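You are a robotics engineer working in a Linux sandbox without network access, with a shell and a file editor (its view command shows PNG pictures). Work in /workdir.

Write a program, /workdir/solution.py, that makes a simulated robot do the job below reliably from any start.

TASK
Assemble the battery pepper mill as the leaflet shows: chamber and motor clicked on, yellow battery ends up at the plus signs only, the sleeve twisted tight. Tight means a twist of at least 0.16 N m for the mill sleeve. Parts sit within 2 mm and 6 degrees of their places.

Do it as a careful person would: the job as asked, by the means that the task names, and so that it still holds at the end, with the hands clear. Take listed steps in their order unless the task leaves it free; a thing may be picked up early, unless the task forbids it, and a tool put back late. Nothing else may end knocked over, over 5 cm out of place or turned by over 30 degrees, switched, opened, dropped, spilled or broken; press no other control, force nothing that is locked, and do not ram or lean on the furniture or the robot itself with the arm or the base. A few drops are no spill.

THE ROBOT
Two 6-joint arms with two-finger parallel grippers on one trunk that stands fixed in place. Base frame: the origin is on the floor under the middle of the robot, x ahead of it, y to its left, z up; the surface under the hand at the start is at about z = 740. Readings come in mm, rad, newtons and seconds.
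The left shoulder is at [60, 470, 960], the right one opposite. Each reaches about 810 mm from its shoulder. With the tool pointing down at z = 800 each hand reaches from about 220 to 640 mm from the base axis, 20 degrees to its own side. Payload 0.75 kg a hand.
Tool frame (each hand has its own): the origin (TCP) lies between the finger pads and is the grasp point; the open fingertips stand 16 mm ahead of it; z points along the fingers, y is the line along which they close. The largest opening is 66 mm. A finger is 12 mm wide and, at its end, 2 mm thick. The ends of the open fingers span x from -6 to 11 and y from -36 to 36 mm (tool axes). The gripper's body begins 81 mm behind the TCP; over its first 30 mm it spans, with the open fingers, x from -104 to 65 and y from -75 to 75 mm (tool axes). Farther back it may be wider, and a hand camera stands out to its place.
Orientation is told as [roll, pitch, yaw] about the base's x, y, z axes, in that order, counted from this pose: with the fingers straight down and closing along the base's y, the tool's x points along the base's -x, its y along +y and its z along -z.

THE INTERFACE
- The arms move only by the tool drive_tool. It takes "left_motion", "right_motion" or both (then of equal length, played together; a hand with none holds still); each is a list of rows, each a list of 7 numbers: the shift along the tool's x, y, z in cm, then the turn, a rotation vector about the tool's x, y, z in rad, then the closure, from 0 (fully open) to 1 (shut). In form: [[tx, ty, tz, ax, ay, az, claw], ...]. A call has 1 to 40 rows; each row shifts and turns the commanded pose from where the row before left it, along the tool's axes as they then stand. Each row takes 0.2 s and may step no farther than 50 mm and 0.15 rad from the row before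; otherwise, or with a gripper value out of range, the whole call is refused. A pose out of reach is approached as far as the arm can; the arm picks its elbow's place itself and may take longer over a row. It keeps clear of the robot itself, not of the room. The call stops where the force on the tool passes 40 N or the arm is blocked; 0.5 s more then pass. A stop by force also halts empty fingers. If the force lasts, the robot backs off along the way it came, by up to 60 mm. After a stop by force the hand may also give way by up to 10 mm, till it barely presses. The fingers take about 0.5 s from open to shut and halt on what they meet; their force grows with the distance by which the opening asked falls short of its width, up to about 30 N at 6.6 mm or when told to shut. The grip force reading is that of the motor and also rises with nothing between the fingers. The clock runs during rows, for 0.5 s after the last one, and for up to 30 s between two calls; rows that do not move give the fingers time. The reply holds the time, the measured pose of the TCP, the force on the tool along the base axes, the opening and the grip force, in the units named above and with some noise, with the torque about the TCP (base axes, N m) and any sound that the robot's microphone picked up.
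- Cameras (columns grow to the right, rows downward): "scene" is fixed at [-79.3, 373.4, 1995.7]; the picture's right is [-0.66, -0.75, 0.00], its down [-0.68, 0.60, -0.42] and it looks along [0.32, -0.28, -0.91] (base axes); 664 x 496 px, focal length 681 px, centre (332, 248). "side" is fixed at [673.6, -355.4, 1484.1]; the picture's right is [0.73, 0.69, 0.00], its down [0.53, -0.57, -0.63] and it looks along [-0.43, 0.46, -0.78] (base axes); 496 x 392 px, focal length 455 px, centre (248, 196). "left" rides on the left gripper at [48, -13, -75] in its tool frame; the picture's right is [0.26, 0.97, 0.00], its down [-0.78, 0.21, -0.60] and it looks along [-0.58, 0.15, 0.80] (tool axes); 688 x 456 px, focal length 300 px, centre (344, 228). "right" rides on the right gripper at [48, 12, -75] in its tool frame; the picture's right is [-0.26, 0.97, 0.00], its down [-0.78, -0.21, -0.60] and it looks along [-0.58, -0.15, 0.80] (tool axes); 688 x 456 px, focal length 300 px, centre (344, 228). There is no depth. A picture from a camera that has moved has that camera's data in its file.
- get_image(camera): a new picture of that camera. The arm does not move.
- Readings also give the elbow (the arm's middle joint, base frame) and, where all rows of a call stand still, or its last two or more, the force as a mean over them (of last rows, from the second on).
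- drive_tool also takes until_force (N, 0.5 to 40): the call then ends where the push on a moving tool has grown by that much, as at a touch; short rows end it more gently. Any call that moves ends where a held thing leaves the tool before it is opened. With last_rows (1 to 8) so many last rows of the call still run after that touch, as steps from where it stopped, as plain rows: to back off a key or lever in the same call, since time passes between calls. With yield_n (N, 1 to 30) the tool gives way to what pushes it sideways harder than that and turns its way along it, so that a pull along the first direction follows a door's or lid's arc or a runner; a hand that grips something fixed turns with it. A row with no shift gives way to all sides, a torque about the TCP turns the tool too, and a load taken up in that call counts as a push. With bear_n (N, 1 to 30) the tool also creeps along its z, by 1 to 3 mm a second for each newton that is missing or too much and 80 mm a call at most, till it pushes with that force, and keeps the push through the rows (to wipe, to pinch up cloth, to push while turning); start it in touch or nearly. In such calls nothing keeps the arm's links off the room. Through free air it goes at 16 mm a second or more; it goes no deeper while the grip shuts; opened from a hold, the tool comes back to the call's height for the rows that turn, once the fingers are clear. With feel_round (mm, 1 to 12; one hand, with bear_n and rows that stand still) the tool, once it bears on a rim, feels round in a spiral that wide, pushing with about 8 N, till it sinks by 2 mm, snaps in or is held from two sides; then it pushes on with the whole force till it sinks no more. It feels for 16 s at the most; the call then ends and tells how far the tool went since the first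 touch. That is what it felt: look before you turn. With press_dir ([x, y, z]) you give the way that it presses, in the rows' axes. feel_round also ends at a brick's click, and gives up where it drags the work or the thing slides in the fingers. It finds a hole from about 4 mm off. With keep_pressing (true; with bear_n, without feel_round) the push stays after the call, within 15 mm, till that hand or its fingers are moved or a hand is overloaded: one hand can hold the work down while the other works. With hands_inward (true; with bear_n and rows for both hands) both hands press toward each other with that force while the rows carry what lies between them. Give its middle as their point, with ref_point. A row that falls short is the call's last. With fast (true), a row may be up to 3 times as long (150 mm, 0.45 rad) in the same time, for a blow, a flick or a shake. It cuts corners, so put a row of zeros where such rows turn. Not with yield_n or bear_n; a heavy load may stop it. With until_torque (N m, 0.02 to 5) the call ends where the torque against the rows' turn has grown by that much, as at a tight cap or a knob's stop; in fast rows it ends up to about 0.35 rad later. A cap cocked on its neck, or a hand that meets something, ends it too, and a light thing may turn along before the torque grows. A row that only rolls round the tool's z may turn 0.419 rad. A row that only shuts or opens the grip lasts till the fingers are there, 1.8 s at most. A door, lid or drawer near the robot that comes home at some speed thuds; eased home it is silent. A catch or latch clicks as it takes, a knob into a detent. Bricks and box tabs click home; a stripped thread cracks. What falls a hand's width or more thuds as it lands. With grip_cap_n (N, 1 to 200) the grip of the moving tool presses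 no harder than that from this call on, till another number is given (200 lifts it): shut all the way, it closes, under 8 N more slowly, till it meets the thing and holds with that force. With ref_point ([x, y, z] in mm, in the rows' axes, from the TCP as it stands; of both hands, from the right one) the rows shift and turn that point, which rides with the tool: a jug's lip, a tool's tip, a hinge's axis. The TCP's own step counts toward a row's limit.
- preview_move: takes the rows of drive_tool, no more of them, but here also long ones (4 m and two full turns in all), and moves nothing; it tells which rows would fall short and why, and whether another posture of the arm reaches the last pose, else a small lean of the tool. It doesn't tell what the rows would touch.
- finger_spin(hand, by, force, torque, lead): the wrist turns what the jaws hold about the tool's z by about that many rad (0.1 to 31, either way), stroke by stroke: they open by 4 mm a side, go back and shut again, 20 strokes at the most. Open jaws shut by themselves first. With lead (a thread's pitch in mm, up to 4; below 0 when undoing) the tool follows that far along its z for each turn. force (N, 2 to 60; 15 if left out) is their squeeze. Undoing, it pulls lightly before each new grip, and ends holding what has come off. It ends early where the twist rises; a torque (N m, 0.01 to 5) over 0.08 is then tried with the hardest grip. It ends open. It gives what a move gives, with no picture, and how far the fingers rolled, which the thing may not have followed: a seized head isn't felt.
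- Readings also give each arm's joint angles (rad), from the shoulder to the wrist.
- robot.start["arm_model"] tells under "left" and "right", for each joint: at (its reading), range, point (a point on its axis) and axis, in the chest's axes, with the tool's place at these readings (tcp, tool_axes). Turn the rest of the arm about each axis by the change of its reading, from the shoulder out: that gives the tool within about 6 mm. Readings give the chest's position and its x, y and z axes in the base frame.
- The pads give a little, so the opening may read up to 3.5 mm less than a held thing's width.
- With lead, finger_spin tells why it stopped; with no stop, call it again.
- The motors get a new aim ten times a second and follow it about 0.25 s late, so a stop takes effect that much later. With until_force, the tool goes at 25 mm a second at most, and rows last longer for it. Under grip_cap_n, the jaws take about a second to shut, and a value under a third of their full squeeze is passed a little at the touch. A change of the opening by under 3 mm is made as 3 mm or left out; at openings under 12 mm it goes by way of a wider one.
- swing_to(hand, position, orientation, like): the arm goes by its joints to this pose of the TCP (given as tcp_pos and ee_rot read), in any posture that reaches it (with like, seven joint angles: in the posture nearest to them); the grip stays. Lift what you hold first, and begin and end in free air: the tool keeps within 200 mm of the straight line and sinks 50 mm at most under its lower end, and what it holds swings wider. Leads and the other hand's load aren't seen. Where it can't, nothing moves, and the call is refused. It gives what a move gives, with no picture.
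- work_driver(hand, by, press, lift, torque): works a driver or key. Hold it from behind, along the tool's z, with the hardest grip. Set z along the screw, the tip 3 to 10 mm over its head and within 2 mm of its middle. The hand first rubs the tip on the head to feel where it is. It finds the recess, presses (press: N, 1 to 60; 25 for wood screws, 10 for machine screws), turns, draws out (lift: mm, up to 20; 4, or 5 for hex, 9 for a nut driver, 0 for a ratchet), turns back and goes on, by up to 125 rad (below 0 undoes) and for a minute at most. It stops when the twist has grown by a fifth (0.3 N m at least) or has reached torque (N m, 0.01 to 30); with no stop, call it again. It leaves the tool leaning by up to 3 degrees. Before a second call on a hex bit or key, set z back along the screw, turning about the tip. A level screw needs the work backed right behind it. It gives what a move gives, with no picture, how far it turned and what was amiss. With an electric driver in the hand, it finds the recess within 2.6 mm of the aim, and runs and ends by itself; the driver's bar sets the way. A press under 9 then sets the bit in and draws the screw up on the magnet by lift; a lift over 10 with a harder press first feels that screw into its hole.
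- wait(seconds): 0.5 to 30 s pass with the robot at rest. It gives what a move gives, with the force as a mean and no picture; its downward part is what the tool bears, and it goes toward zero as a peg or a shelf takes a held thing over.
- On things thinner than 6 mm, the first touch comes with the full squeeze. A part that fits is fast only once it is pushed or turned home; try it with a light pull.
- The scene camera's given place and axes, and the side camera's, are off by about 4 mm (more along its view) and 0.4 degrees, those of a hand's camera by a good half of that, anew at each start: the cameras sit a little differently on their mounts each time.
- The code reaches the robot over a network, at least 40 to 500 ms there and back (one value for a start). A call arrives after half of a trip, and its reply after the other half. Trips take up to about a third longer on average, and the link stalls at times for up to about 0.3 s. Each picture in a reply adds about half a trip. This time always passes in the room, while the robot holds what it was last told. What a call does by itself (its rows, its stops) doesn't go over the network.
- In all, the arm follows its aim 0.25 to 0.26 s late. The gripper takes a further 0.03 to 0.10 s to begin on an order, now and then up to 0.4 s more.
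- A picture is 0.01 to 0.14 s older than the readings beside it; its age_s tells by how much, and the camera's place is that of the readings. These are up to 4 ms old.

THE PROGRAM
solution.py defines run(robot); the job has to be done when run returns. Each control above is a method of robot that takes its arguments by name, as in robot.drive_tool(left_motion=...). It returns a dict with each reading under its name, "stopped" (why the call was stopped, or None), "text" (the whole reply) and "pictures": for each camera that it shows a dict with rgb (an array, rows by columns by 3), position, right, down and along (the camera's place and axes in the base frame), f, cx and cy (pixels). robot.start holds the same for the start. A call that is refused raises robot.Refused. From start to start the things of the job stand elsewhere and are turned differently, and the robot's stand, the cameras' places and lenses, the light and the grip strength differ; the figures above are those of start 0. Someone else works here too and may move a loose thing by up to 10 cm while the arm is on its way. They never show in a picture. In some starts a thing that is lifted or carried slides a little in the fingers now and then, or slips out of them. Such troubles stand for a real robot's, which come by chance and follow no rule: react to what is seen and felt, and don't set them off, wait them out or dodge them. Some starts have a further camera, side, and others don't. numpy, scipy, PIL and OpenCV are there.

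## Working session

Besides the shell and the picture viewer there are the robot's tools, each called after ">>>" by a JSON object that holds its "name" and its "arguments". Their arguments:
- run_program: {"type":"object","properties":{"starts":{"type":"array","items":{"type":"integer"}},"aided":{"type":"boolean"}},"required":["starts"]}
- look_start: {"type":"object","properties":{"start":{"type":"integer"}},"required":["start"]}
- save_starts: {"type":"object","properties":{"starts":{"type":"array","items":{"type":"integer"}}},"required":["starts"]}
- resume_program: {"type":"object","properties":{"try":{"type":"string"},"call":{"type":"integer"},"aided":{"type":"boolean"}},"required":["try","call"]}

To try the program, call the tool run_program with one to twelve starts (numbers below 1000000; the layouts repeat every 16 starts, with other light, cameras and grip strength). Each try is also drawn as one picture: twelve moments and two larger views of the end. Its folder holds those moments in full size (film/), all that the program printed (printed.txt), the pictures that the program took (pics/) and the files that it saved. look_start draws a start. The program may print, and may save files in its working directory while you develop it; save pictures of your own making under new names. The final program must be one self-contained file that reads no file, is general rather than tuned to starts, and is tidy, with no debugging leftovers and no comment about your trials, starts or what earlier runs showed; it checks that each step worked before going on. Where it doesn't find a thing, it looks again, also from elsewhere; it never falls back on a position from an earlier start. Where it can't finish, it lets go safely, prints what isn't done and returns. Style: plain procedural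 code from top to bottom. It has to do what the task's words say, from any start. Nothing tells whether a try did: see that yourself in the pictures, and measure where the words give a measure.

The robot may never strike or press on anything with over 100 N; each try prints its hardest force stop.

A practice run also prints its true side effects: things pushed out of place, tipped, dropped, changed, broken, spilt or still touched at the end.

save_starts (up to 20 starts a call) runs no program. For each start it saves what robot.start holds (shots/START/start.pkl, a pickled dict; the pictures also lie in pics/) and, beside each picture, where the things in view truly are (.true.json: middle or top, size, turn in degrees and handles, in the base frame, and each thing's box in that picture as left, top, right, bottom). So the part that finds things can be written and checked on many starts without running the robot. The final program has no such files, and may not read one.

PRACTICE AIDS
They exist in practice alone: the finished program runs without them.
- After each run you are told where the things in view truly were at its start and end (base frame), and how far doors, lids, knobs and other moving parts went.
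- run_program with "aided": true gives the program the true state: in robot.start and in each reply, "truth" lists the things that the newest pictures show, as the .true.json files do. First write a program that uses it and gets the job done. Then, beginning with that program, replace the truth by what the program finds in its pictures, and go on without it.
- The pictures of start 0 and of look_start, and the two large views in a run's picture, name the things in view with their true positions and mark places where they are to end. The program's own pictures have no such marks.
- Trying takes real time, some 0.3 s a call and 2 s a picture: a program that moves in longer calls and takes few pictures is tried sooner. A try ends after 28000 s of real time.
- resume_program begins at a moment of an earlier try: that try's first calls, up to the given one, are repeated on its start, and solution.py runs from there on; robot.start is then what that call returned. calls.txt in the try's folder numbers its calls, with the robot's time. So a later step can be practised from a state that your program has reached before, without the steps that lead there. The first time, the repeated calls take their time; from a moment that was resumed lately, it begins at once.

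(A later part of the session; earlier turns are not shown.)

```bash
cd /workdir; cat dev/src/a_*.py dev/src/b_*.py dev/src/c_*.py
```

```text
"""Assembles the battery pepper mill.

The program calibrates both arms from their own pictures, finds the parts, and then fits them
one by one in the order of the leaflet. Lengths are in mm and angles in rad, in the base frame.
"""
import itertools

import cv2
import numpy as np
from scipy import ndimage
from scipy.spatial import ConvexHull
from scipy.spatial.transform import Rotation

HANDS = ('left', 'right')
OTHER = {'left': 'right', 'right': 'left'}
UP = np.array([0.0, 0.0, 1.0])
TABLE, BOARD = 740.0, 750.0


class Record:
    """A plain bundle of named values."""

    def __init__(self, **values):
        vars(self).update(values)


class Trouble(Exception):
    """A step did not work out; the text says what was seen or felt."""


ARM = {}
WORLD = Record()


# ---------------------------------------------------------------- geometry

def unit(v):
    return v / np.linalg.norm(v, axis=-1, keepdims=True)


def norm(v):
    return np.linalg.norm(v, axis=-1)


def turn(vector):
    return Rotation.from_rotvec(vector).as_matrix()


def turn_vector(matrix):
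    return Rotation.from_matrix(matrix).as_rotvec()


def about(axis, angle):
    """Rotation matrices about the x, y or z axis (0, 1, 2), for one angle or an array of them."""
    c, s = np.cos(angle), np.sin(angle)
    i, j = (axis + 1) % 3, (axis + 2) % 3
    m = np.zeros(np.shape(angle) + (3, 3))
    m[..., axis, axis] = 1.0
    m[..., i, i], m[..., j, j], m[..., i, j], m[..., j, i] = c, c, -s, s
    return m


def angle_between(a, b):
    return float(np.arctan2(norm(np.cross(a, b)), np.dot(a, b)))


def turn_onto(a, b):
    """The smallest rotation that takes direction a to direction b."""
    axis = np.cross(a, b)
    if norm(axis) < 1e-9:
        axis = np.cross(a, np.eye(3)[np.argmin(np.abs(a))])
    return turn(unit(axis) * angle_between(a, b))


def aligned(like, axis, target):
    """The axes nearest to some that lay a direction, given in them, along a target direction."""
    return turn_onto(like @ axis, target) @ like


def heading(azimuth, elevation=0.0):
    return np.array([np.cos(azimuth) * np.cos(elevation), np.sin(azimuth) * np.cos(elevation),
                     np.sin(elevation)])


def tool_axes(azimuth, dip, roll):
    """A tool that points to the azimuth, dipping below the level; at roll 0 its camera is below."""
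    return about(2, azimuth) @ about(1, np.pi / 2 + dip) @ about(2, roll)


def steps(first, last, spacing):
    return np.linspace(first, last, int(np.ceil(abs(last - first) / spacing)) + 1)


def wrap(angle):
    return (angle + np.pi) % (2 * np.pi) - np.pi


# ---------------------------------------------------------------- kinematics

SIDE = {'left': 1.0, 'right': -1.0}
SHOULDER = {hand: np.array([60.0, 470.0 * SIDE[hand], 960.0]) for hand in HANDS}
UPPER_ARM = np.array([59.55, 0.0, 300.0])
FOREARM, WRIST_TO_TCP = 300.0, 199.75
FULL_OPENING = 66.0
# The wrist is kept bent to one side, so no path crosses its singular straight posture.
JOINT_LOW = np.array([-2.9, -1.7, 0.36, -2.95, 0.22, -2.95])
JOINT_HIGH = np.array([2.9, 1.15, 2.95, 2.95, 2.08, 2.95])


def base_pose(hand, ideal=False):
    """The place and axes of an arm's base: as calibrated, or as the robot's own readings assume."""
    return (SHOULDER[hand], np.eye(3)) if ideal else (SHOULDER[hand] + ARM[hand].base[:3], ARM[hand].tilt)


def chain(hand, q, ideal=False):
    """Joint axes, points on them, and the TCP's place and axes, for one or many postures."""
    q, sign, (origin, tilt) = np.asarray(q, float), -SIDE[hand], base_pose(hand, ideal)
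    waist = tilt @ about(2, sign * q[..., 0])
    upper = waist @ about(1, q[..., 1])
    fore = upper @ about(1, q[..., 2])
    rolled = fore @ about(2, sign * q[..., 3])
    rot = rolled @ about(1, q[..., 4]) @ about(2, sign * q[..., 5])
    elbow = origin + upper @ UPPER_ARM
    wrist = elbow + FOREARM * fore[..., 2]
    shoulder = np.broadcast_to(origin, elbow.shape)
    axes = np.stack([sign * waist[..., 2], waist[..., 1], waist[..., 1], sign * fore[..., 2],
                     rolled[..., 1], sign * rot[..., 2]], axis=-2)
    points = np.stack([shoulder, shoulder, elbow, wrist, wrist, wrist], axis=-2)
    return axes, points, wrist + WRIST_TO_TCP * rot[..., 2], rot


def forward(hand, q, ideal=False):
    return chain(hand, q, ideal)[2:]


def jacobian(hand, q, point=None):
    """How a point of the tool (the TCP if none is given) shifts and turns with each joint."""
    axes, points, tcp, _ = chain(hand, q)
    return np.vstack([np.cross(axes, (tcp if point is None else point) - points).T, axes.T])


def inverse(hand, pos, rot):
    """The postures for one or many poses of the TCP; NaN where they are outside the working range."""
    sign, (origin, tilt) = -SIDE[hand], base_pose(hand)
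    wrist, rot = (pos - WRIST_TO_TCP * rot[..., 2] - origin) @ tilt, tilt.T @ rot
    upper, crank = norm(UPPER_ARM), np.arctan2(UPPER_ARM[0], UPPER_ARM[2])
    bend = np.arccos(np.clip((norm(wrist) ** 2 - upper ** 2 - FOREARM ** 2) / (2 * upper * FOREARM), -1, 1))
    azimuth = np.arctan2(wrist[..., 1], wrist[..., 0])
    lean = (np.arctan2(norm(wrist[..., :2]), wrist[..., 2])
            - np.arctan2(FOREARM * np.sin(bend), upper + FOREARM * np.cos(bend)))
    m = about(1, -lean - bend) @ about(2, -azimuth) @ rot
    q = np.stack([sign * azimuth, lean - crank, bend + crank, sign * np.arctan2(m[..., 1, 2], m[..., 0, 2]),
                  np.arccos(m[..., 2, 2].clip(-1, 1)), sign * np.arctan2(m[..., 2, 1], -m[..., 2, 0])], axis=-1)
    return np.where(leeway(q)[..., None] >= 0, q, np.nan)


def leeway(q):
    """How far the joint that is nearest to the end of its range is from it."""
    return np.minimum(q - JOINT_LOW, JOINT_HIGH - q).min(axis=-1)


def posture_near(hand, pos, rot, q, ideal=False):
    """The posture for a pose that lies close to that of posture q."""
    weight = np.array([1, 1, 1, 200, 200, 200.0])
    for _ in range(4):
        p, r = forward(hand, q, ideal)
        jac = jacobian(hand, q) * weight[:, None]
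        miss = np.r_[pos - p, turn_vector(rot @ r.T)] * weight
        q = q + np.linalg.solve(jac.T @ jac + 25 * np.eye(6), jac.T @ miss)
    return q


def harmonics(q):
    return np.array([np.ones(6), np.sin(q), np.cos(q)])


def joint_error(hand, q):
    """By how much the true joint angles exceed the readings, near this posture."""
    return (ARM[hand].offset * harmonics(q)).sum(axis=0)


def set_calibration(hand, values):
    arm = ARM[hand]
    arm.calibration, arm.offset = values, values[:18].reshape(3, 6)
    arm.base, arm.tilt, arm.mount = values[18:24], turn(values[21:24]), values[24:]


# ---------------------------------------------------------------- moving the arms

# Friction lets each joint trail its command either way, the more the farther out the hand's weight hangs.
# The shoulder also sags.
PLAY = np.array([0.0017, 0.0055, 0.002, 0.0018, 0.0035, 0.0025])
PLAY_PER_MM = np.array([0, 2.7e-5, 1.4e-5, 0, 0, 0])
SAG = np.array([0, 0.008, 0, 0, 0, 0])
STIFFNESS = np.array([150.0, 200.0, 330.0, 50.0, 90.0, 40.0]) * 1000
LEVER = np.array([500.0, 500.0, 400.0, 200.0, 250.0, 60.0])


def take_readings(reply):
    for hand, arm in ARM.items():
        arm.read_pos = np.array(reply[hand + '_tcp_pos'])
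        arm.read_rot = (Rotation.from_euler('xyz', reply[hand + '_ee_rot']).as_matrix()
                        @ np.diag([-1.0, 1.0, -1.0]))
        joints = np.delete(reply[hand + '_joint angles'], 2)
        arm.read = posture_near(hand, arm.read_pos, arm.read_rot, joints, ideal=True)
        arm.width = reply[hand + '_width']
        arm.force = np.array(reply[hand + '_ft_force'])
        arm.moment = np.array(reply[hand + '_moment'])
    WORLD.reply = reply
    WORLD.sounds += ''.join(line for line in reply['text'].splitlines() if line.startswith('heard'))
    return reply


def start_arms(robot):
    WORLD.robot, WORLD.sounds = robot, ''
    for hand in HANDS:
        ARM[hand] = Record(claw=0.0, held=None, adrift=False, ways=np.zeros(6), sag=SAG, biases=[])
        set_calibration(hand, np.zeros(30))
    take_readings(robot.start)
    for arm in ARM.values():
        arm.command = arm.read.copy()


def posture(hand):
    """The true joint angles."""
    return ARM[hand].read + joint_error(hand, ARM[hand].read)


def tool_pose(hand):
    return forward(hand, posture(hand))


def rows_through(hand, commands):
    """Rows of drive_tool that take the command through these postures, straight in joint space."""
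    arm = ARM[hand]
    rows, last = [], arm.command
    for command in commands:
        for count in itertools.count(max(1, int(np.abs(command - last).max() / 0.2 + 0.999))):
            pos, rot = forward(hand, np.linspace(last, command, count + 1), ideal=True)
            shifts = np.einsum('nji,nj->ni', rot[:-1], np.diff(pos, axis=0))
            turns = turn_vector(rot[:-1].transpose(0, 2, 1) @ rot[1:])
            if norm(shifts).max() < 48 and norm(turns).max() < 0.145:
                break
        rows += np.c_[shifts / 10, turns, np.full(count, arm.claw)].tolist()
        last = command
    return rows


def drive(hand, commands, rest=0, **options):
    """Plays a list of commanded postures, and then some rows at rest."""
    arm = ARM[hand]
    rows = rows_through(hand, commands) + [[0.0] * 6 + [arm.claw]] * rest
    for first in range(0, len(rows), 40):
        reply = take_readings(WORLD.robot.drive_tool(**{hand + '_motion': rows[first:first + 40]}, **options))
        if reply['stopped'] or any(key.startswith(hand + ' hand') for key in reply):
            arm.command, arm.ways, arm.adrift = arm.read.copy(), np.zeros(6), not reply['stopped']
            raise Trouble(f'the {hand} hand was stopped: {reply["stopped"] or "a row fell short"}')
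    arm.command = ([arm.command] + commands)[-1]


def anchor(hand):
    """Makes the commanded pose known again, after a row fell short, by commanding the pose that is read."""
    arm = ARM[hand]
    command = arm.read.copy()
    take_readings(WORLD.robot.swing_to(
        hand=hand, position=WORLD.reply[hand + '_tcp_pos'], orientation=WORLD.reply[hand + '_ee_rot'],
        like=WORLD.reply[hand + '_joint angles']))
    arm.command, arm.adrift = command, False


def pause():
    take_readings(WORLD.robot.wait(seconds=0.5))


def joint_play(hand, q):
    pos, rot = forward(hand, q)
    return PLAY + PLAY_PER_MM * np.abs(jacobian(hand, q, pos - 130 * rot[:, 2])[2])


def follow(hand, path, fine=False):
    """Moves along true postures, taking up the play of each joint that has to move.

    A fine move builds on the present command, so that it also makes up for a steady error.
    """
    arm, play, first = ARM[hand], joint_play(hand, path[-1]), posture(hand)
    lag = arm.command - arm.read
    slack = np.where(SAG > 0, np.clip(lag + arm.sag, -play, play), arm.ways * play)
    last, commands, error = first, [], lag - slack if fine else -SAG
    for q in path:
        moving = np.abs(q - last) * LEVER > 0.1
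        slack = np.where(moving, np.sign(q - last) * play, slack)
        last = np.where(moving, q, last)
        commands.append(last - joint_error(hand, last) + slack + error)
    drive(hand, commands)
    arm.ways = np.sign(slack)
    sag = np.clip(arm.ways * play - arm.command + arm.read, 0, 2.3 * SAG)
    arm.sag = np.where((posture(hand) - first) * arm.ways * LEVER > 1, 0.4 * arm.sag + 0.6 * sag, arm.sag)


def nudge(hand, point, shift, rot):
    """A short step of a point of the tool. A stiff joint is not turned back a little if the others can step in."""
    q, (pos, axes), weight = posture(hand), tool_pose(hand), np.array([1, 1, 1, 70, 70, 70])
    jac = jacobian(hand, q, pos + axes @ point) * weight[:, None]
    wanted = np.r_[shift, 0.5 * turn_vector(rot @ axes.T)] * weight
    change = np.linalg.solve(jac, wanted)
    idle = (change * ARM[hand].ways < 0) & (np.abs(change) < joint_play(hand, q)) & (PLAY_PER_MM > 0)
    instead = np.linalg.lstsq(jac * ~idle, wanted, rcond=None)[0]
    will_do = norm(jac[:3] @ instead - shift) < max(0.5, 0.45 * norm(shift))
    follow(hand, [q + (instead if will_do else change)], fine=True)


def pose_error(hand, pos, rot, point=np.zeros(3)):
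    """How far a point of the tool (tool frame) is from where this pose puts it, and the angle."""
    p, r = tool_pose(hand)
    return pos + rot @ point - p - r @ point, norm(turn_vector(rot @ r.T))


def set_opening(hand, width, **options):
    ARM[hand].claw = float(np.clip(1 - width / FULL_OPENING, 0, 1))
    drive(hand, [], rest=1, **options)
```

```bash
cd /workdir; cat dev/src/d_cam.py dev/src/d_shape.py dev/src/f_fit.py
```

```text
# ---------------------------------------------------------------- cameras

def camera_mount(hand, error=np.zeros(6)):
    """Place and axes of a hand's camera in its tool frame, with the mounting error applied."""
    s = SIDE[hand]
    along = unit(np.array([-0.5769, 0.1527 * s, 0.8024]))
    right = unit(np.cross([0.0, 0.0, s], along) * -s)
    axes = np.stack([right, np.cross(along, right), along], axis=1)
    return np.array([47.65, -12.7 * s, -75.05]) + error[:3], turn(error[3:]) @ axes


def place_view(view):
    """Works out where a picture was taken from, and where both hands were, with the present calibration."""
    hand, arm = view.camera, ARM[view.camera]
    bias = np.median(arm.biases, axis=0)
    place, axes = camera_mount(hand)
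    rot = turn(-bias[3:]) @ view.given_rot @ axes.T
    view.reads[hand] = posture_near(hand, view.given_pos - bias[:3] - rot @ place, rot, view.reads[hand], True)
    view.hands = {h: (*forward(h, q + joint_error(h, q)), view.widths[h]) for h, q in view.reads.items()}
    place, axes = camera_mount(hand, arm.mount)
    pos, rot = view.hands[hand][:2]
    view.pos, view.rot = pos + rot @ place, rot @ axes


def look(hand):
    """A new picture from a hand's camera."""
    picture, arm = WORLD.robot.get_image(camera=hand)['pictures'][hand], ARM[hand]
    view = Record(camera=hand, rgb=np.asarray(picture['rgb'], np.uint8), f=picture['f'], layers={},
                  centre=np.array([picture['cx'], picture['cy']]) - 0.5, given_pos=np.array(picture['position']),
                  given_rot=turn(turn_vector(np.array([picture['right'], picture['down'], picture['along']]).T)),
                  reads={h: ARM[h].read for h in HANDS}, widths={h: ARM[h].width for h in HANDS})
    place, axes = camera_mount(hand)
    arm.biases.append(np.r_[view.given_pos - arm.read_pos - arm.read_rot @ place,
                            turn_vector(view.given_rot @ (arm.read_rot @ axes).T)])
    place_view(view)
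    return view


def project(view, points):
    """Pixel positions and depths of points."""
    local = (points - view.pos) @ view.rot
    depth = local[..., 2]
    return local[..., :2] / np.maximum(depth, 1.0)[..., None] * view.f + view.centre, depth


def pixel_slopes(view, pixels, depth):
    """How the pixel positions of some points change as the points move."""
    slopes = np.dstack([np.broadcast_to(view.f * np.eye(2), (len(depth), 2, 2)), view.centre - pixels])
    return slopes / np.maximum(depth, 20)[:, None, None] @ view.rot.T


def rays(view, pixels):
    pixels = np.asarray(pixels, float)
    return unit(np.concatenate([(pixels - view.centre) / view.f, np.ones(pixels.shape[:-1] + (1,))],
                               axis=-1) @ view.rot.T)


def in_picture(view, pixels, depth):
    return (depth > 25) & np.all((pixels > 3) & (pixels < np.array(view.rgb.shape[1::-1]) - 4), axis=-1)


def sample(image, pixels):
    pixels = pixels.astype(np.float32)
    return cv2.remap(image, pixels[..., 0], pixels[..., 1], cv2.INTER_LINEAR,
                     borderMode=cv2.BORDER_REPLICATE).astype(np.float32)


# ---------------------------------------------------------------- colours

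def ramp(value, zero, one):
    return np.clip((value - zero) / (one - zero), 0, 1)


def balance_white(views, points):
    """Takes each camera's white from the paper around the printed points that it sees."""
    for hand in HANDS:
        colours = []
        for view in (v for v in views if v.camera == hand):
            pixels, depth = project(view, points + [0, 6, 0])
            pixels = pixels[in_picture(view, pixels, depth)].astype(int)
            colours.append(view.rgb[pixels[:, 1], pixels[:, 0]])
        colours = np.concatenate(colours)
        ARM[hand].white = np.median(colours[colours.min(axis=1) >= np.percentile(colours.min(axis=1), 70)], axis=0)


def layers(view):
    """A picture's tones, for finding edges, and how like each colour its pixels are (0 to 255)."""
    if not view.layers:
        image = cv2.GaussianBlur(view.rgb, (0, 0), 0.7) / ARM[view.camera].white.astype(np.float32)
        red, green, blue = cv2.split(np.log(image + 0.06))
        warm, sunny, light = red - green, green - blue, image.max(axis=2)
        grey = ramp(np.abs(warm), 0.2, 0.12) * ramp(np.abs(sunny), 0.21, 0.13)
        tone, cool = (0.8 * image) ** 0.7, cv2.GaussianBlur(blue - red, (0, 0), 1)
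        slope = np.hypot(*(cv2.Sobel(tone, -1, *order) for order in ((1, 0), (0, 1)))).max(axis=2)
        busy = ramp(cv2.GaussianBlur(cv2.dilate(slope, np.ones((3, 3))), (0, 0), 1.5), 0.1, 0.35)
        fine = ramp(cv2.morphologyEx(cool, cv2.MORPH_TOPHAT, np.ones((31, 31))), 0.07, 0.2)
        maps = dict(red=ramp(warm - sunny, 0.2, 0.45), green=ramp(warm, -0.12, -0.3),
                    yellow=ramp(sunny - np.abs(warm), 0.45, 0.7), pale=grey * ramp(light, 0.2, 0.35),
                    dark=grey * ramp(light, 0.7, 0.5),
                    board=ramp(warm, 0.17, 0.12) * ramp(sunny, 0.12, 0.2) * ramp(light, 0.4, 0.55),
                    steel=fine * busy * ramp(np.abs(cool), 0.45, 0.25), busy=busy, tone=tone)
        view.layers = {name: (255 * m.clip(0, 1)).astype(np.uint8) for name, m in maps.items()}
    return view.layers


def colour_map(view, colours):
    return np.maximum.reduce([layers(view)[name] for name in colours])


# ---------------------------------------------------------------- shapes of the parts

GRAIN, BORDER = 0.25, 40.0


def ring_points(radius, height, azimuth):
    radius, height, azimuth = np.broadcast_arrays(radius, height, azimuth)
    return np.stack([radius * np.cos(azimuth), radius * np.sin(azimuth), height], axis=-1)


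def revolve(name, outline, zones, marks=None, smooth=()):
    """A round part. Its outline runs counterclockwise as (radius, height, chamfer) corners.

    Zones tell its colours from one height to another; marks are further edges on its surface.
    The smooth corners show only in its silhouette.
    """
    outline = np.array(outline, float)
    corners, chamfers = outline[:, :2], outline[:, 2]
    ways = unit(np.roll(corners, -1, axis=0) - corners)
    radius, height = corners.max(axis=0)
    half = round((radius + BORDER) / GRAIN)
    solid = np.zeros((round((height + 2 * BORDER) / GRAIN), 2 * half), np.uint8)
    for side in (1, -1):
        cv2.fillPoly(solid, [np.rint((corners * [side, 1] + [0, BORDER]) / GRAIN + [half, 0]).astype(np.int32)], 1)
    field = GRAIN * (ndimage.distance_transform_edt(1 - solid) - ndimage.distance_transform_edt(solid))
    heights = steps(0.5, height - 0.5, 12)
    radii = [GRAIN * np.flatnonzero(solid[round((h + BORDER) / GRAIN), half:])[-1] for h in heights]
    skin = [ring_points(r, h, steps(0, 2 * np.pi, 12 / (r + 6))[1:]) for r, h in zip(radii, heights)]
    return Record(name=name, corners=corners, chamfers=chamfers, ways=ways, normals=ways[:, ::-1] * [1, -1],
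                  radius=radius, height=height, field=field[:, half:].astype(np.float32),
                  skin=np.concatenate(skin), zones=zones, marks=marks, smooth=np.isin(range(len(outline)), smooth))


def shape_distance(shape, points):
    """Signed distance of points (in the part's frame) from its surface."""
    rows, columns = shape.field.shape
    radius, height = np.hypot(points[..., 0], points[..., 1]), points[..., 2]
    row = np.clip((height + BORDER) / GRAIN + 0.5, 0, rows - 1).astype(int)
    column = np.clip(radius / GRAIN + 0.5, 0, columns - 1).astype(int)
    return np.maximum(shape.field[row, column],
                      np.maximum(radius - shape.radius, np.abs(height - shape.height / 2) - shape.height / 2))


# The motor's x axis points at a plus label. The wells at the plus labels come first.
WELL_AZIMUTHS = np.radians([0, 180, 90, 270])
WELLS = ring_points(12.7, 105.0, WELL_AZIMUTHS)
LABEL_FROM, LABEL_TO, LABEL_SPAN = 80.0, 104.0, 0.39


def motor_marks():
    """Points, directions and normals along the rims of the wells and the borders of the labels."""
    around, across = np.arange(20) * np.pi / 10, np.linspace(-0.7, 0.7, 5) * LABEL_SPAN
    heights, marks = np.linspace(LABEL_FROM + 3, LABEL_TO - 3, 6), []
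    for well, azimuth in zip(WELLS, WELL_AZIMUTHS):
        marks.append((well + ring_points(8.4, 0.0, around), ring_points(1.0, 0.0, around + np.pi / 2), UP))
        marks.append((ring_points(22.9, LABEL_FROM, azimuth + across),
                      ring_points(1.0, 0.0, azimuth + across + np.pi / 2), heading(azimuth)))
        for border in (azimuth - LABEL_SPAN, azimuth + LABEL_SPAN):
            marks.append((ring_points(22.9, heights, border), UP, heading(border)))
    return np.concatenate([np.broadcast_arrays(*mark) for mark in marks], axis=1)


FOOT = revolve('foot', [(0, 0, 0), (26, 0, 0.6), (26, 33, 0.3), (21.8, 33, 0), (21.8, 41, 1), (13.3, 41, 1.2),
                        (13.3, 25, 0), (0, 25, 0)], [(['red'], 0, 41)])
RING = revolve('burr ring', [(8.3, 0, 0.5), (13, 0, 0.8), (13, 16, 0.8), (8.3, 16, 1.2)], [(['steel'], 0, 16)])
SHAFT = revolve('burr shaft', [(0, 0, 0), (8, 0, 0.6), (8, 6.5, 0), (3.9, 18, 0), (2.8, 18, 0), (2.8, 27, 0),
                               (5.6, 29, 0), (5.6, 42, 0), (2.8, 42, 0), (2.8, 55.5, 0), (1.4, 58, 0), (0, 58, 0)],
                [(['steel'], 0, 18), (['steel'], 22, 58)], smooth=[9])
CHAMBER = revolve('chamber', [(22, 0, 0), (25.3, 0, 0), (26, 37, 0), (26, 45, 0.6), (22, 45, 1.2), (22, 37, 0)],
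                  [(['steel'], 0, 45)])
MOTOR = revolve('motor', [(0, 3, 0), (3.3, 3, 0), (5.8, 0, 0), (21.7, 0, 1), (21.7, 7, 0), (26, 7, 0.5), (26, 11, 0.5),
                          (22.8, 11, 0), (22.8, 105, 0.8), (0, 105, 0)],
                [(['dark'], 0, 75), (['dark', 'green', 'yellow'], 75, 105)], motor_marks())
BATTERY = revolve('battery', [(0, 0, 0), (7, 0, 0.5), (7, 35, 0), (7, 49.2, 0.6), (2.7, 49.2, 0), (2.7, 50.3, 0),
                              (0, 50.3, 0)], [(['green'], 0, 35), (['yellow'], 35, 49)])
SLEEVE = revolve('sleeve', [(23.1, 0, 0.8), (26, 0, 0.3), (26, 124, 0), (24.4, 130, 0), (18.6, 138, 0), (10, 138, 0),
                            (10, 146, 1), (0, 146, 0), (0, 115, 0), (23.1, 115, 0)], [(['red'], 0, 138)], smooth=[2, 3, 4])


# ---------------------------------------------------------------- shape of a gripper

def hull(corners):
    corners = np.array(corners, float)
    return Record(corners=corners, planes=np.unique(ConvexHull(corners).equations.round(5), axis=0))


def convex(sections, spacing):
    """A convex solid through rectangles (z, x from, x to, y from, y to), with points all over its skin."""
    sections = np.array(sorted(sections), float)
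    solid, skin = hull([(x, y, s[0]) for s in sections for x in s[1:3] for y in s[3:5]]), []
    for z in steps(sections[0, 0], sections[-1, 0], spacing):
        x0, x1, y0, y1 = (np.interp(z, sections[:, 0], sections[:, i]) for i in range(1, 5))
        skin += [(x, y, z) for x in steps(x0, x1, spacing) for y in steps(y0, y1, spacing)
                 if x in (x0, x1) or y in (y0, y1) or z in sections[[0, -1], 0]]
    solid.skin = np.array(skin)
    return solid


def solid_distance(solid, points):
    """Signed distance from a convex solid; near its edges it comes out a little short."""
    return (points @ solid.planes[:, :3].T + solid.planes[:, 3]).max(axis=-1)


# The finger on the tool's +y side when shut, its pad, and the rest of the gripper.
FINGERTIP = 16.0
FINGER = [convex([(16.5, 0, 8, 0, 2), (0, -4, 11.5, 1.5, 9), (-20, -13, 16, 3, 18), (-42, -20, 21, 5, 25)], 8),
          convex([(-38, -19, 22, 5, 24), (-44, -23, 26, 5, 27), (-57, -24, 26, 5, 31), (-72, -22, 21, 5, 36)], 17)]
PAD = convex([(FINGERTIP, -6, 8, 0, 2), (0, -6, 10, 0, 2)], 4)
BODY = [convex([(-70, -24, 24, -76, 76), (-102, -36, 30, -76, 76)], 18),
        convex([(-68, 38, 60, -24, 24), (-92, 25, 65, -24, 24)], 17),
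        convex([(-92, -104, -85, -24, 24), (-112, -106, -20, -24, 24), (-140, -85, -20, -24, 24)], 25),
        convex([(-100, -40, 26, -24, 24), (-150, -38, 38, -38, 38), (-225, -38, 38, -38, 38)], 32)]


def crosses(solid, origin, ends, margin):
    """Which of the straight lines from the origin to the ends pass through a convex solid."""
    normals = solid.planes[:, :3]
    outside = normals @ origin + solid.planes[:, 3] - margin
    rate = (ends - origin) @ normals.T
    at = -outside / np.where(np.abs(rate) < 1e-9, 1e-9, rate)
    return np.where(rate < 0, at, 0).max(axis=-1) < np.where(rate >= 0, at, 1).min(axis=-1).clip(max=1)


def behind_grippers(view, points, margin=1.0):
    """Which points a gripper hides in a picture."""
    hidden = np.zeros(len(points), bool)
    for hand, (pos, rot, width) in view.hands.items():
        origin, ends = (view.pos - pos) @ rot, (points - pos) @ rot
        for side in (1, -1):
            flip, gap = np.array([1, side, 1]), np.array([0, width / 2, 0])
            for solid in FINGER:
                hidden |= crosses(solid, origin * flip - gap, ends * flip - gap, margin)
        if hand != view.camera:
            for solid in BODY:
                hidden |= crosses(solid, origin, ends, margin + 2)
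    return hidden


def covered_pixels(view, solids=()):
    """The pixels of a picture that show a gripper or one of these solids."""
    rows, columns = view.rgb.shape[:2]
    grid = np.stack(np.meshgrid(np.arange(4, columns, 8), np.arange(4, rows, 8)), axis=-1)
    ends = view.pos + 2000 * rays(view, grid).reshape(-1, 3)
    hidden = behind_grippers(view, ends, 1.5)
    for solid in solids:
        hidden |= crosses(solid, view.pos, ends, 3.0)
    return cv2.resize(hidden.reshape(grid.shape[:2]).astype(np.uint8), (columns, rows),
                      interpolation=cv2.INTER_NEAREST)


# ---------------------------------------------------------------- fitting a part to pictures

MARCH = np.r_[np.arange(1.0, 8, 1.0), 8 * 1.12 ** np.arange(24)]


def new_part(shape, pos, rot):
    """A part whose pose is given in the base frame, or in the tool frame of the hand that holds it."""
    return Record(shape=shape, pos=np.array(pos, float), rot=rot, hand=None, score=0.0, support=0)


def middle(part):
    return part.pos + part.rot[:, 2] * part.shape.height / 2


def carrier(part, view=None):
    """The frame that a part's pose is given in, now or at the time of a picture."""
    if part.hand is None:
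        return np.zeros(3), np.eye(3)
    return tool_pose(part.hand) if view is None else view.hands[part.hand][:2]


def world_pose(part, view=None):
    pos, rot = carrier(part, view)
    return pos + rot @ part.pos, rot @ part.rot


def model_edges(shape, eye, spacing):
    """Points on the edges that face the eye (part's frame), the edges' directions, and outward normals."""
    count = int(np.clip(2 * np.pi * shape.radius / spacing, 16, 72))
    azimuth = (np.arange(count) + 0.5)[:, None] * 2 * np.pi / count
    sight = np.stack(np.broadcast_arrays(eye[0] * np.cos(azimuth) + eye[1] * np.sin(azimuth), eye[2]),
                     axis=-1) - shape.corners
    way_in, normal_in = np.roll(shape.ways, 1, axis=0), np.roll(shape.normals, 1, axis=0)
    bisector = unit(normal_in + shape.normals)
    before, after, across = ((sight * n).sum(axis=-1) > 0 for n in (normal_in, shape.normals, bisector))
    early = shape.corners - shape.chamfers[:, None] * way_in
    late = shape.corners + shape.chamfers[:, None] * shape.ways
    on_wall = np.where(np.abs(normal_in[:, :1]) > np.abs(shape.normals[:, :1]), early, late)
    spot = np.where((before == after)[..., None], 0.7 * on_wall + 0.15 * (early + late),
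                    np.where((before == across)[..., None], late, early))
    shown = np.where(shape.smooth, before ^ after, before | after) & (shape.corners[:, 0] > 0)
    shown &= np.diff(np.floor(np.arange(count + 1)[:, None] * shape.corners[:, 0] / shape.radius), axis=0) > 0
    points = [ring_points(spot[..., 0], spot[..., 1], azimuth)[shown]]
    ways = [ring_points(np.ones(len(early)), 0.0, azimuth + np.pi / 2)[shown]]
    normals = [ring_points(bisector[:, 0], bisector[:, 1], azimuth)[shown]]
    for a, b, normal in zip(late, np.roll(early, -1, axis=0), shape.normals):
        cosine = (a[0] - normal[1] * (eye[2] - a[1]) / max(normal[0], 1e-6)) / max(np.hypot(*eye[:2]), 1e-6)
        if normal[0] > 0.3 and abs(cosine) < 0.97:
            count = int(norm(b - a) / spacing + 0.7)
            line = a + (b - a) * (np.arange(count)[:, None] + 0.5) / max(count, 1)
            for angle in np.arctan2(eye[1], eye[0]) + np.arccos(cosine) * np.array([1, -1]):
                points.append(ring_points(line[:, 0], line[:, 1], angle))
                ways.append(np.tile(ring_points(*unit(b - a), angle), (count, 1)))
                normals.append(np.tile(ring_points(*normal, angle), (count, 1)))
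    edges = np.array([np.concatenate(points), np.concatenate(ways), np.concatenate(normals)])
    if shape.marks is not None:
        facing = (unit(eye - shape.marks[0]) * shape.marks[2]).sum(axis=1) > 0.25
        edges = np.concatenate([edges, shape.marks[:, facing]], axis=1)
    return edges


def behind_part(part, view, points, own=False):
    """Which points (base frame) a part hides in a picture. The chamber's own edges show through its plastic."""
    pos, rot = world_pose(part, view)
    local, shape = (points - pos) @ rot, part.shape
    toward = unit((view.pos - pos) @ rot - local)
    centre = np.array([0, 0, shape.height / 2]) - local
    along, size = (centre * toward).sum(axis=1), np.hypot(shape.radius, shape.height / 2)
    near = ((centre ** 2).sum(axis=1) - along ** 2 < size ** 2) & (along > -size)
    lengths = (along[near, None] - size).clip(min=0) + MARCH
    marched = local[near, None] + lengths[..., None] * toward[near, None]
    inside = shape_distance(shape, marched) < 0
    if shape is CHAMBER and own:
        inside &= marched[..., 2] > 37
    near[near] = inside.any(axis=1)
    return near


def visible(view, points, parts, owner=None):
    """Which points a picture shows, with the grippers and these parts in the way."""
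    shown = in_picture(view, *project(view, points))
    shown[shown] = ~behind_grippers(view, points[shown])
    for part in parts:
        shown[shown] = ~behind_part(part, view, points[shown], part is owner)
    return shown


def turn_to_labels(motor, views, others):
    """Turns the motor's model about its axis until its labels lie on those in the pictures."""
    azimuths = np.radians(np.arange(0, 360, 3))
    sign, seen = np.zeros(len(azimuths)), np.zeros(len(azimuths))
    for view, height in itertools.product(views, (LABEL_FROM + 3, LABEL_TO - 3)):
        pos, rot = world_pose(motor, view)
        points = pos + ring_points(23.0, height, azimuths) @ rot.T
        facing = (unit(view.pos - points) * (ring_points(1.0, 0.0, azimuths) @ rot.T)).sum(axis=1)
        weight, pixels = facing.clip(min=0) * visible(view, points, others), project(view, points)[0][None]
        sign += weight * (sample(layers(view)['yellow'], pixels) - sample(layers(view)['green'], pixels))[0] / 255
        seen += weight
    off = azimuths[:60, None] - azimuths
    pattern = np.sign(np.cos(2 * off)) * (np.abs(wrap(4 * off)) < 4 * LABEL_SPAN)
    match = 2 * pattern @ sign - np.abs(pattern) @ seen
    if np.abs(sign).sum() > 3:
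        motor.rot = motor.rot @ about(2, wrap(2 * azimuths[match.argmax()]) / 2)


def edge_evidence(part, pivot, view, drift, others, spread):
    """For each visible edge point: how it moves with the pose and with the picture, and the edges near it.

    The drift is the number of pixels by which the whole picture is taken to be shifted.
    """
    pos, rot = world_pose(part, view)
    origin, frame = carrier(part, view)
    pixel_size = max(norm(origin + frame @ middle(part) - view.pos), 60) / view.f
    points, ways, normals = (a @ rot.T for a in model_edges(part.shape, (view.pos - pos) @ rot, 4 * pixel_size))
    keep = visible(view, pos + points + 0.6 * normals, others, part)
    if keep.sum() < 6:
        return None
    points, ways = pos + points[keep], ways[keep]
    pixels, depth = project(view, points)
    by_point = pixel_slopes(view, pixels, depth)
    along = unit(np.einsum('nij,nj->ni', by_point, ways))
    across = along[:, ::-1] * [1, -1]
    by_shift = np.einsum('ni,nij->nj', across, by_point)
    slopes = np.c_[by_shift @ frame, np.cross(points - origin - frame @ pivot, by_shift) @ frame, across]
    reach = int(np.clip(2 * np.percentile(norm(slopes * spread), 80) + 3, 4, 30))
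    offsets = np.arange(-reach, reach + 1.0)
    line = (pixels + drift)[:, None] + offsets[:, None] * across[:, None]
    strip = [sample(layers(view)['tone'], line + k * along[:, None]) for k in (-1.5, 0, 1.5)]
    strength = norm(np.gradient(sum(strip), axis=1)) / 3
    lengthwise = norm(strip[2] - strip[0]) / 3
    left, mid, right = strength[:, :-2], strength[:, 1:-1], strength[:, 2:]
    clean = (mid - 1.5 * lengthwise[:, 1:-1]).clip(min=0)
    weight = np.where((mid > left) & (mid >= right), clean ** 2 / (clean ** 2 + 3.0 ** 2), 0)
    colours = [colour for zone in part.shape.zones for colour in zone[0]]
    if 'steel' not in colours:
        likeness = sample(colour_map(view, colours), line)
        weight *= 0.2 + 0.8 * ndimage.maximum_filter1d(likeness, 5, axis=1)[:, 1:-1] / 255
    found = offsets[1:-1] + np.clip(0.5 * (left - right) / np.minimum(left - 2 * mid + right, -1e-6), -1, 1)
    best = np.argsort(-weight, axis=1)[:, :5]
    return slopes, np.take_along_axis(found, best, axis=1), np.take_along_axis(weight, best, axis=1)


def best_shift(slopes, found, weight, pull, starts):
    """The change that lays most edge points on edges, in units of its spread, tried from several starts."""
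    slopes, found, weight = (a.astype(np.float32) for a in (slopes, found, weight))
    shift = np.random.default_rng(0).normal(size=(starts, len(pull))).astype(np.float32)
    shift[0] = 0
    for width in (3.0, 2.5, 2.0, 1.6, 1.3, 1.0, 0.8, 0.7) if starts > 1 else (1.0, 0.8, 0.7, 0.7):
        match = weight / (1 + ((found - (shift @ slopes.T)[:, :, None]) / (2 * width)) ** 2) ** 3
        kept = np.argsort(-match.max(axis=2).mean(axis=1))[:max(1, len(shift) * 3 // 4)]
        share = match[kept] / (match[kept].sum(axis=2, keepdims=True) + 0.3) / (10 * width ** 2)
        normal = (slopes.T * share.sum(axis=2)[:, None]) @ slopes + np.eye(len(pull))
        shift = np.linalg.solve(normal, ((share * found).sum(axis=2) @ slopes + pull)[..., None])[..., 0]
        shift = shift.astype(np.float32)
    return shift[0], np.linalg.inv(normal[0])


def fit_groups(groups, views, others=(), slop=0.4, starts=30):
    """Moves rigid groups of parts to where their edges lie in the pictures, and scores each part from 0 to 1.

    A group is a list of parts with its spread, which tells how far it may be off: shifts, and turns
    about its first part's middle, in its carrier's axes. All pictures but the last may themselves
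    be off by the slop. Gives the covariance of the groups' poses.
    """
    parts, first = [part for group, _ in groups for part in group], 6 * len(groups)
    others = parts + [other for other in others if other not in parts]
    slops = [slop * view.f / max(norm(world_pose(parts[0], view)[0] - view.pos), 80) for view in views[:-1]]
    spreads = np.concatenate([spread for _, spread in groups] + [np.repeat(slops + [1e-3], 2)])
    total = np.zeros(len(spreads))
    for stage in range(3):
        evidence = []
        for (g, (group, _)), (v, view) in itertools.product(enumerate(groups), enumerate(views)):
            columns = np.r_[6 * g:6 * g + 6, first + 2 * v:first + 2 * v + 2]
            for part in group:
                part.score, part.support = 0.0, 0
                seen = edge_evidence(part, middle(group[0]), view, total[columns[6:]], others,
                                     spreads[columns] * (stage == 0))
                if seen:
                    evidence.append((np.full(len(seen[0]), parts.index(part)),
                                     seen[0] @ np.diag(spreads)[columns], *seen[1:]))
        if not evidence:
            return np.diag(spreads[:first] ** 2)
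        owner, slopes, found, weight = (np.concatenate(e) for e in zip(*evidence))
        some = slice(None, None, len(slopes) // 700 + 1 if stage == 0 else 1)
        shift, doubt = best_shift(slopes[some], found[some], weight[some], -total / spreads, 1 if stage else starts)
        total += shift * spreads
        for (group, _), change in zip(groups, (shift * spreads)[:first].reshape(-1, 6)):
            centre, rot = middle(group[0]), turn(change[3:])
            for part in group:
                part.pos, part.rot = centre + change[:3] + rot @ (part.pos - centre), rot @ part.rot
    match = (weight / (1 + ((found - (slopes @ shift)[:, None]) / 1.6) ** 2) ** 2).max(axis=1)
    for i, part in enumerate(parts):
        part.support = (owner == i).sum()
        part.score = match[owner == i].sum() / (part.support + 10)
    print('DEV fit', [(p.shape.name, round(float(p.score), 2), int(p.support)) for p in parts], (total[:first].reshape(-1, 6) * [1, 1, 1, 57.3, 57.3, 57.3]).round(1).tolist(), total[first:-2].round(1)) if LOUD else 0  # DEV
    return (doubt * np.outer(spreads, spreads))[:first, :first]


def fit_part(part, views, shift, swing, others=(), **options):
    """Fits one part that may be off by about this shift and swing in any direction. Gives its score."""
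    if part.shape is MOTOR:
        turn_to_labels(part, views, [other for other in others if other is not part])
    fit_groups([([part], np.r_[np.ones(3) * shift, np.ones(3) * swing])], views, others, **options)
    return part.score
```

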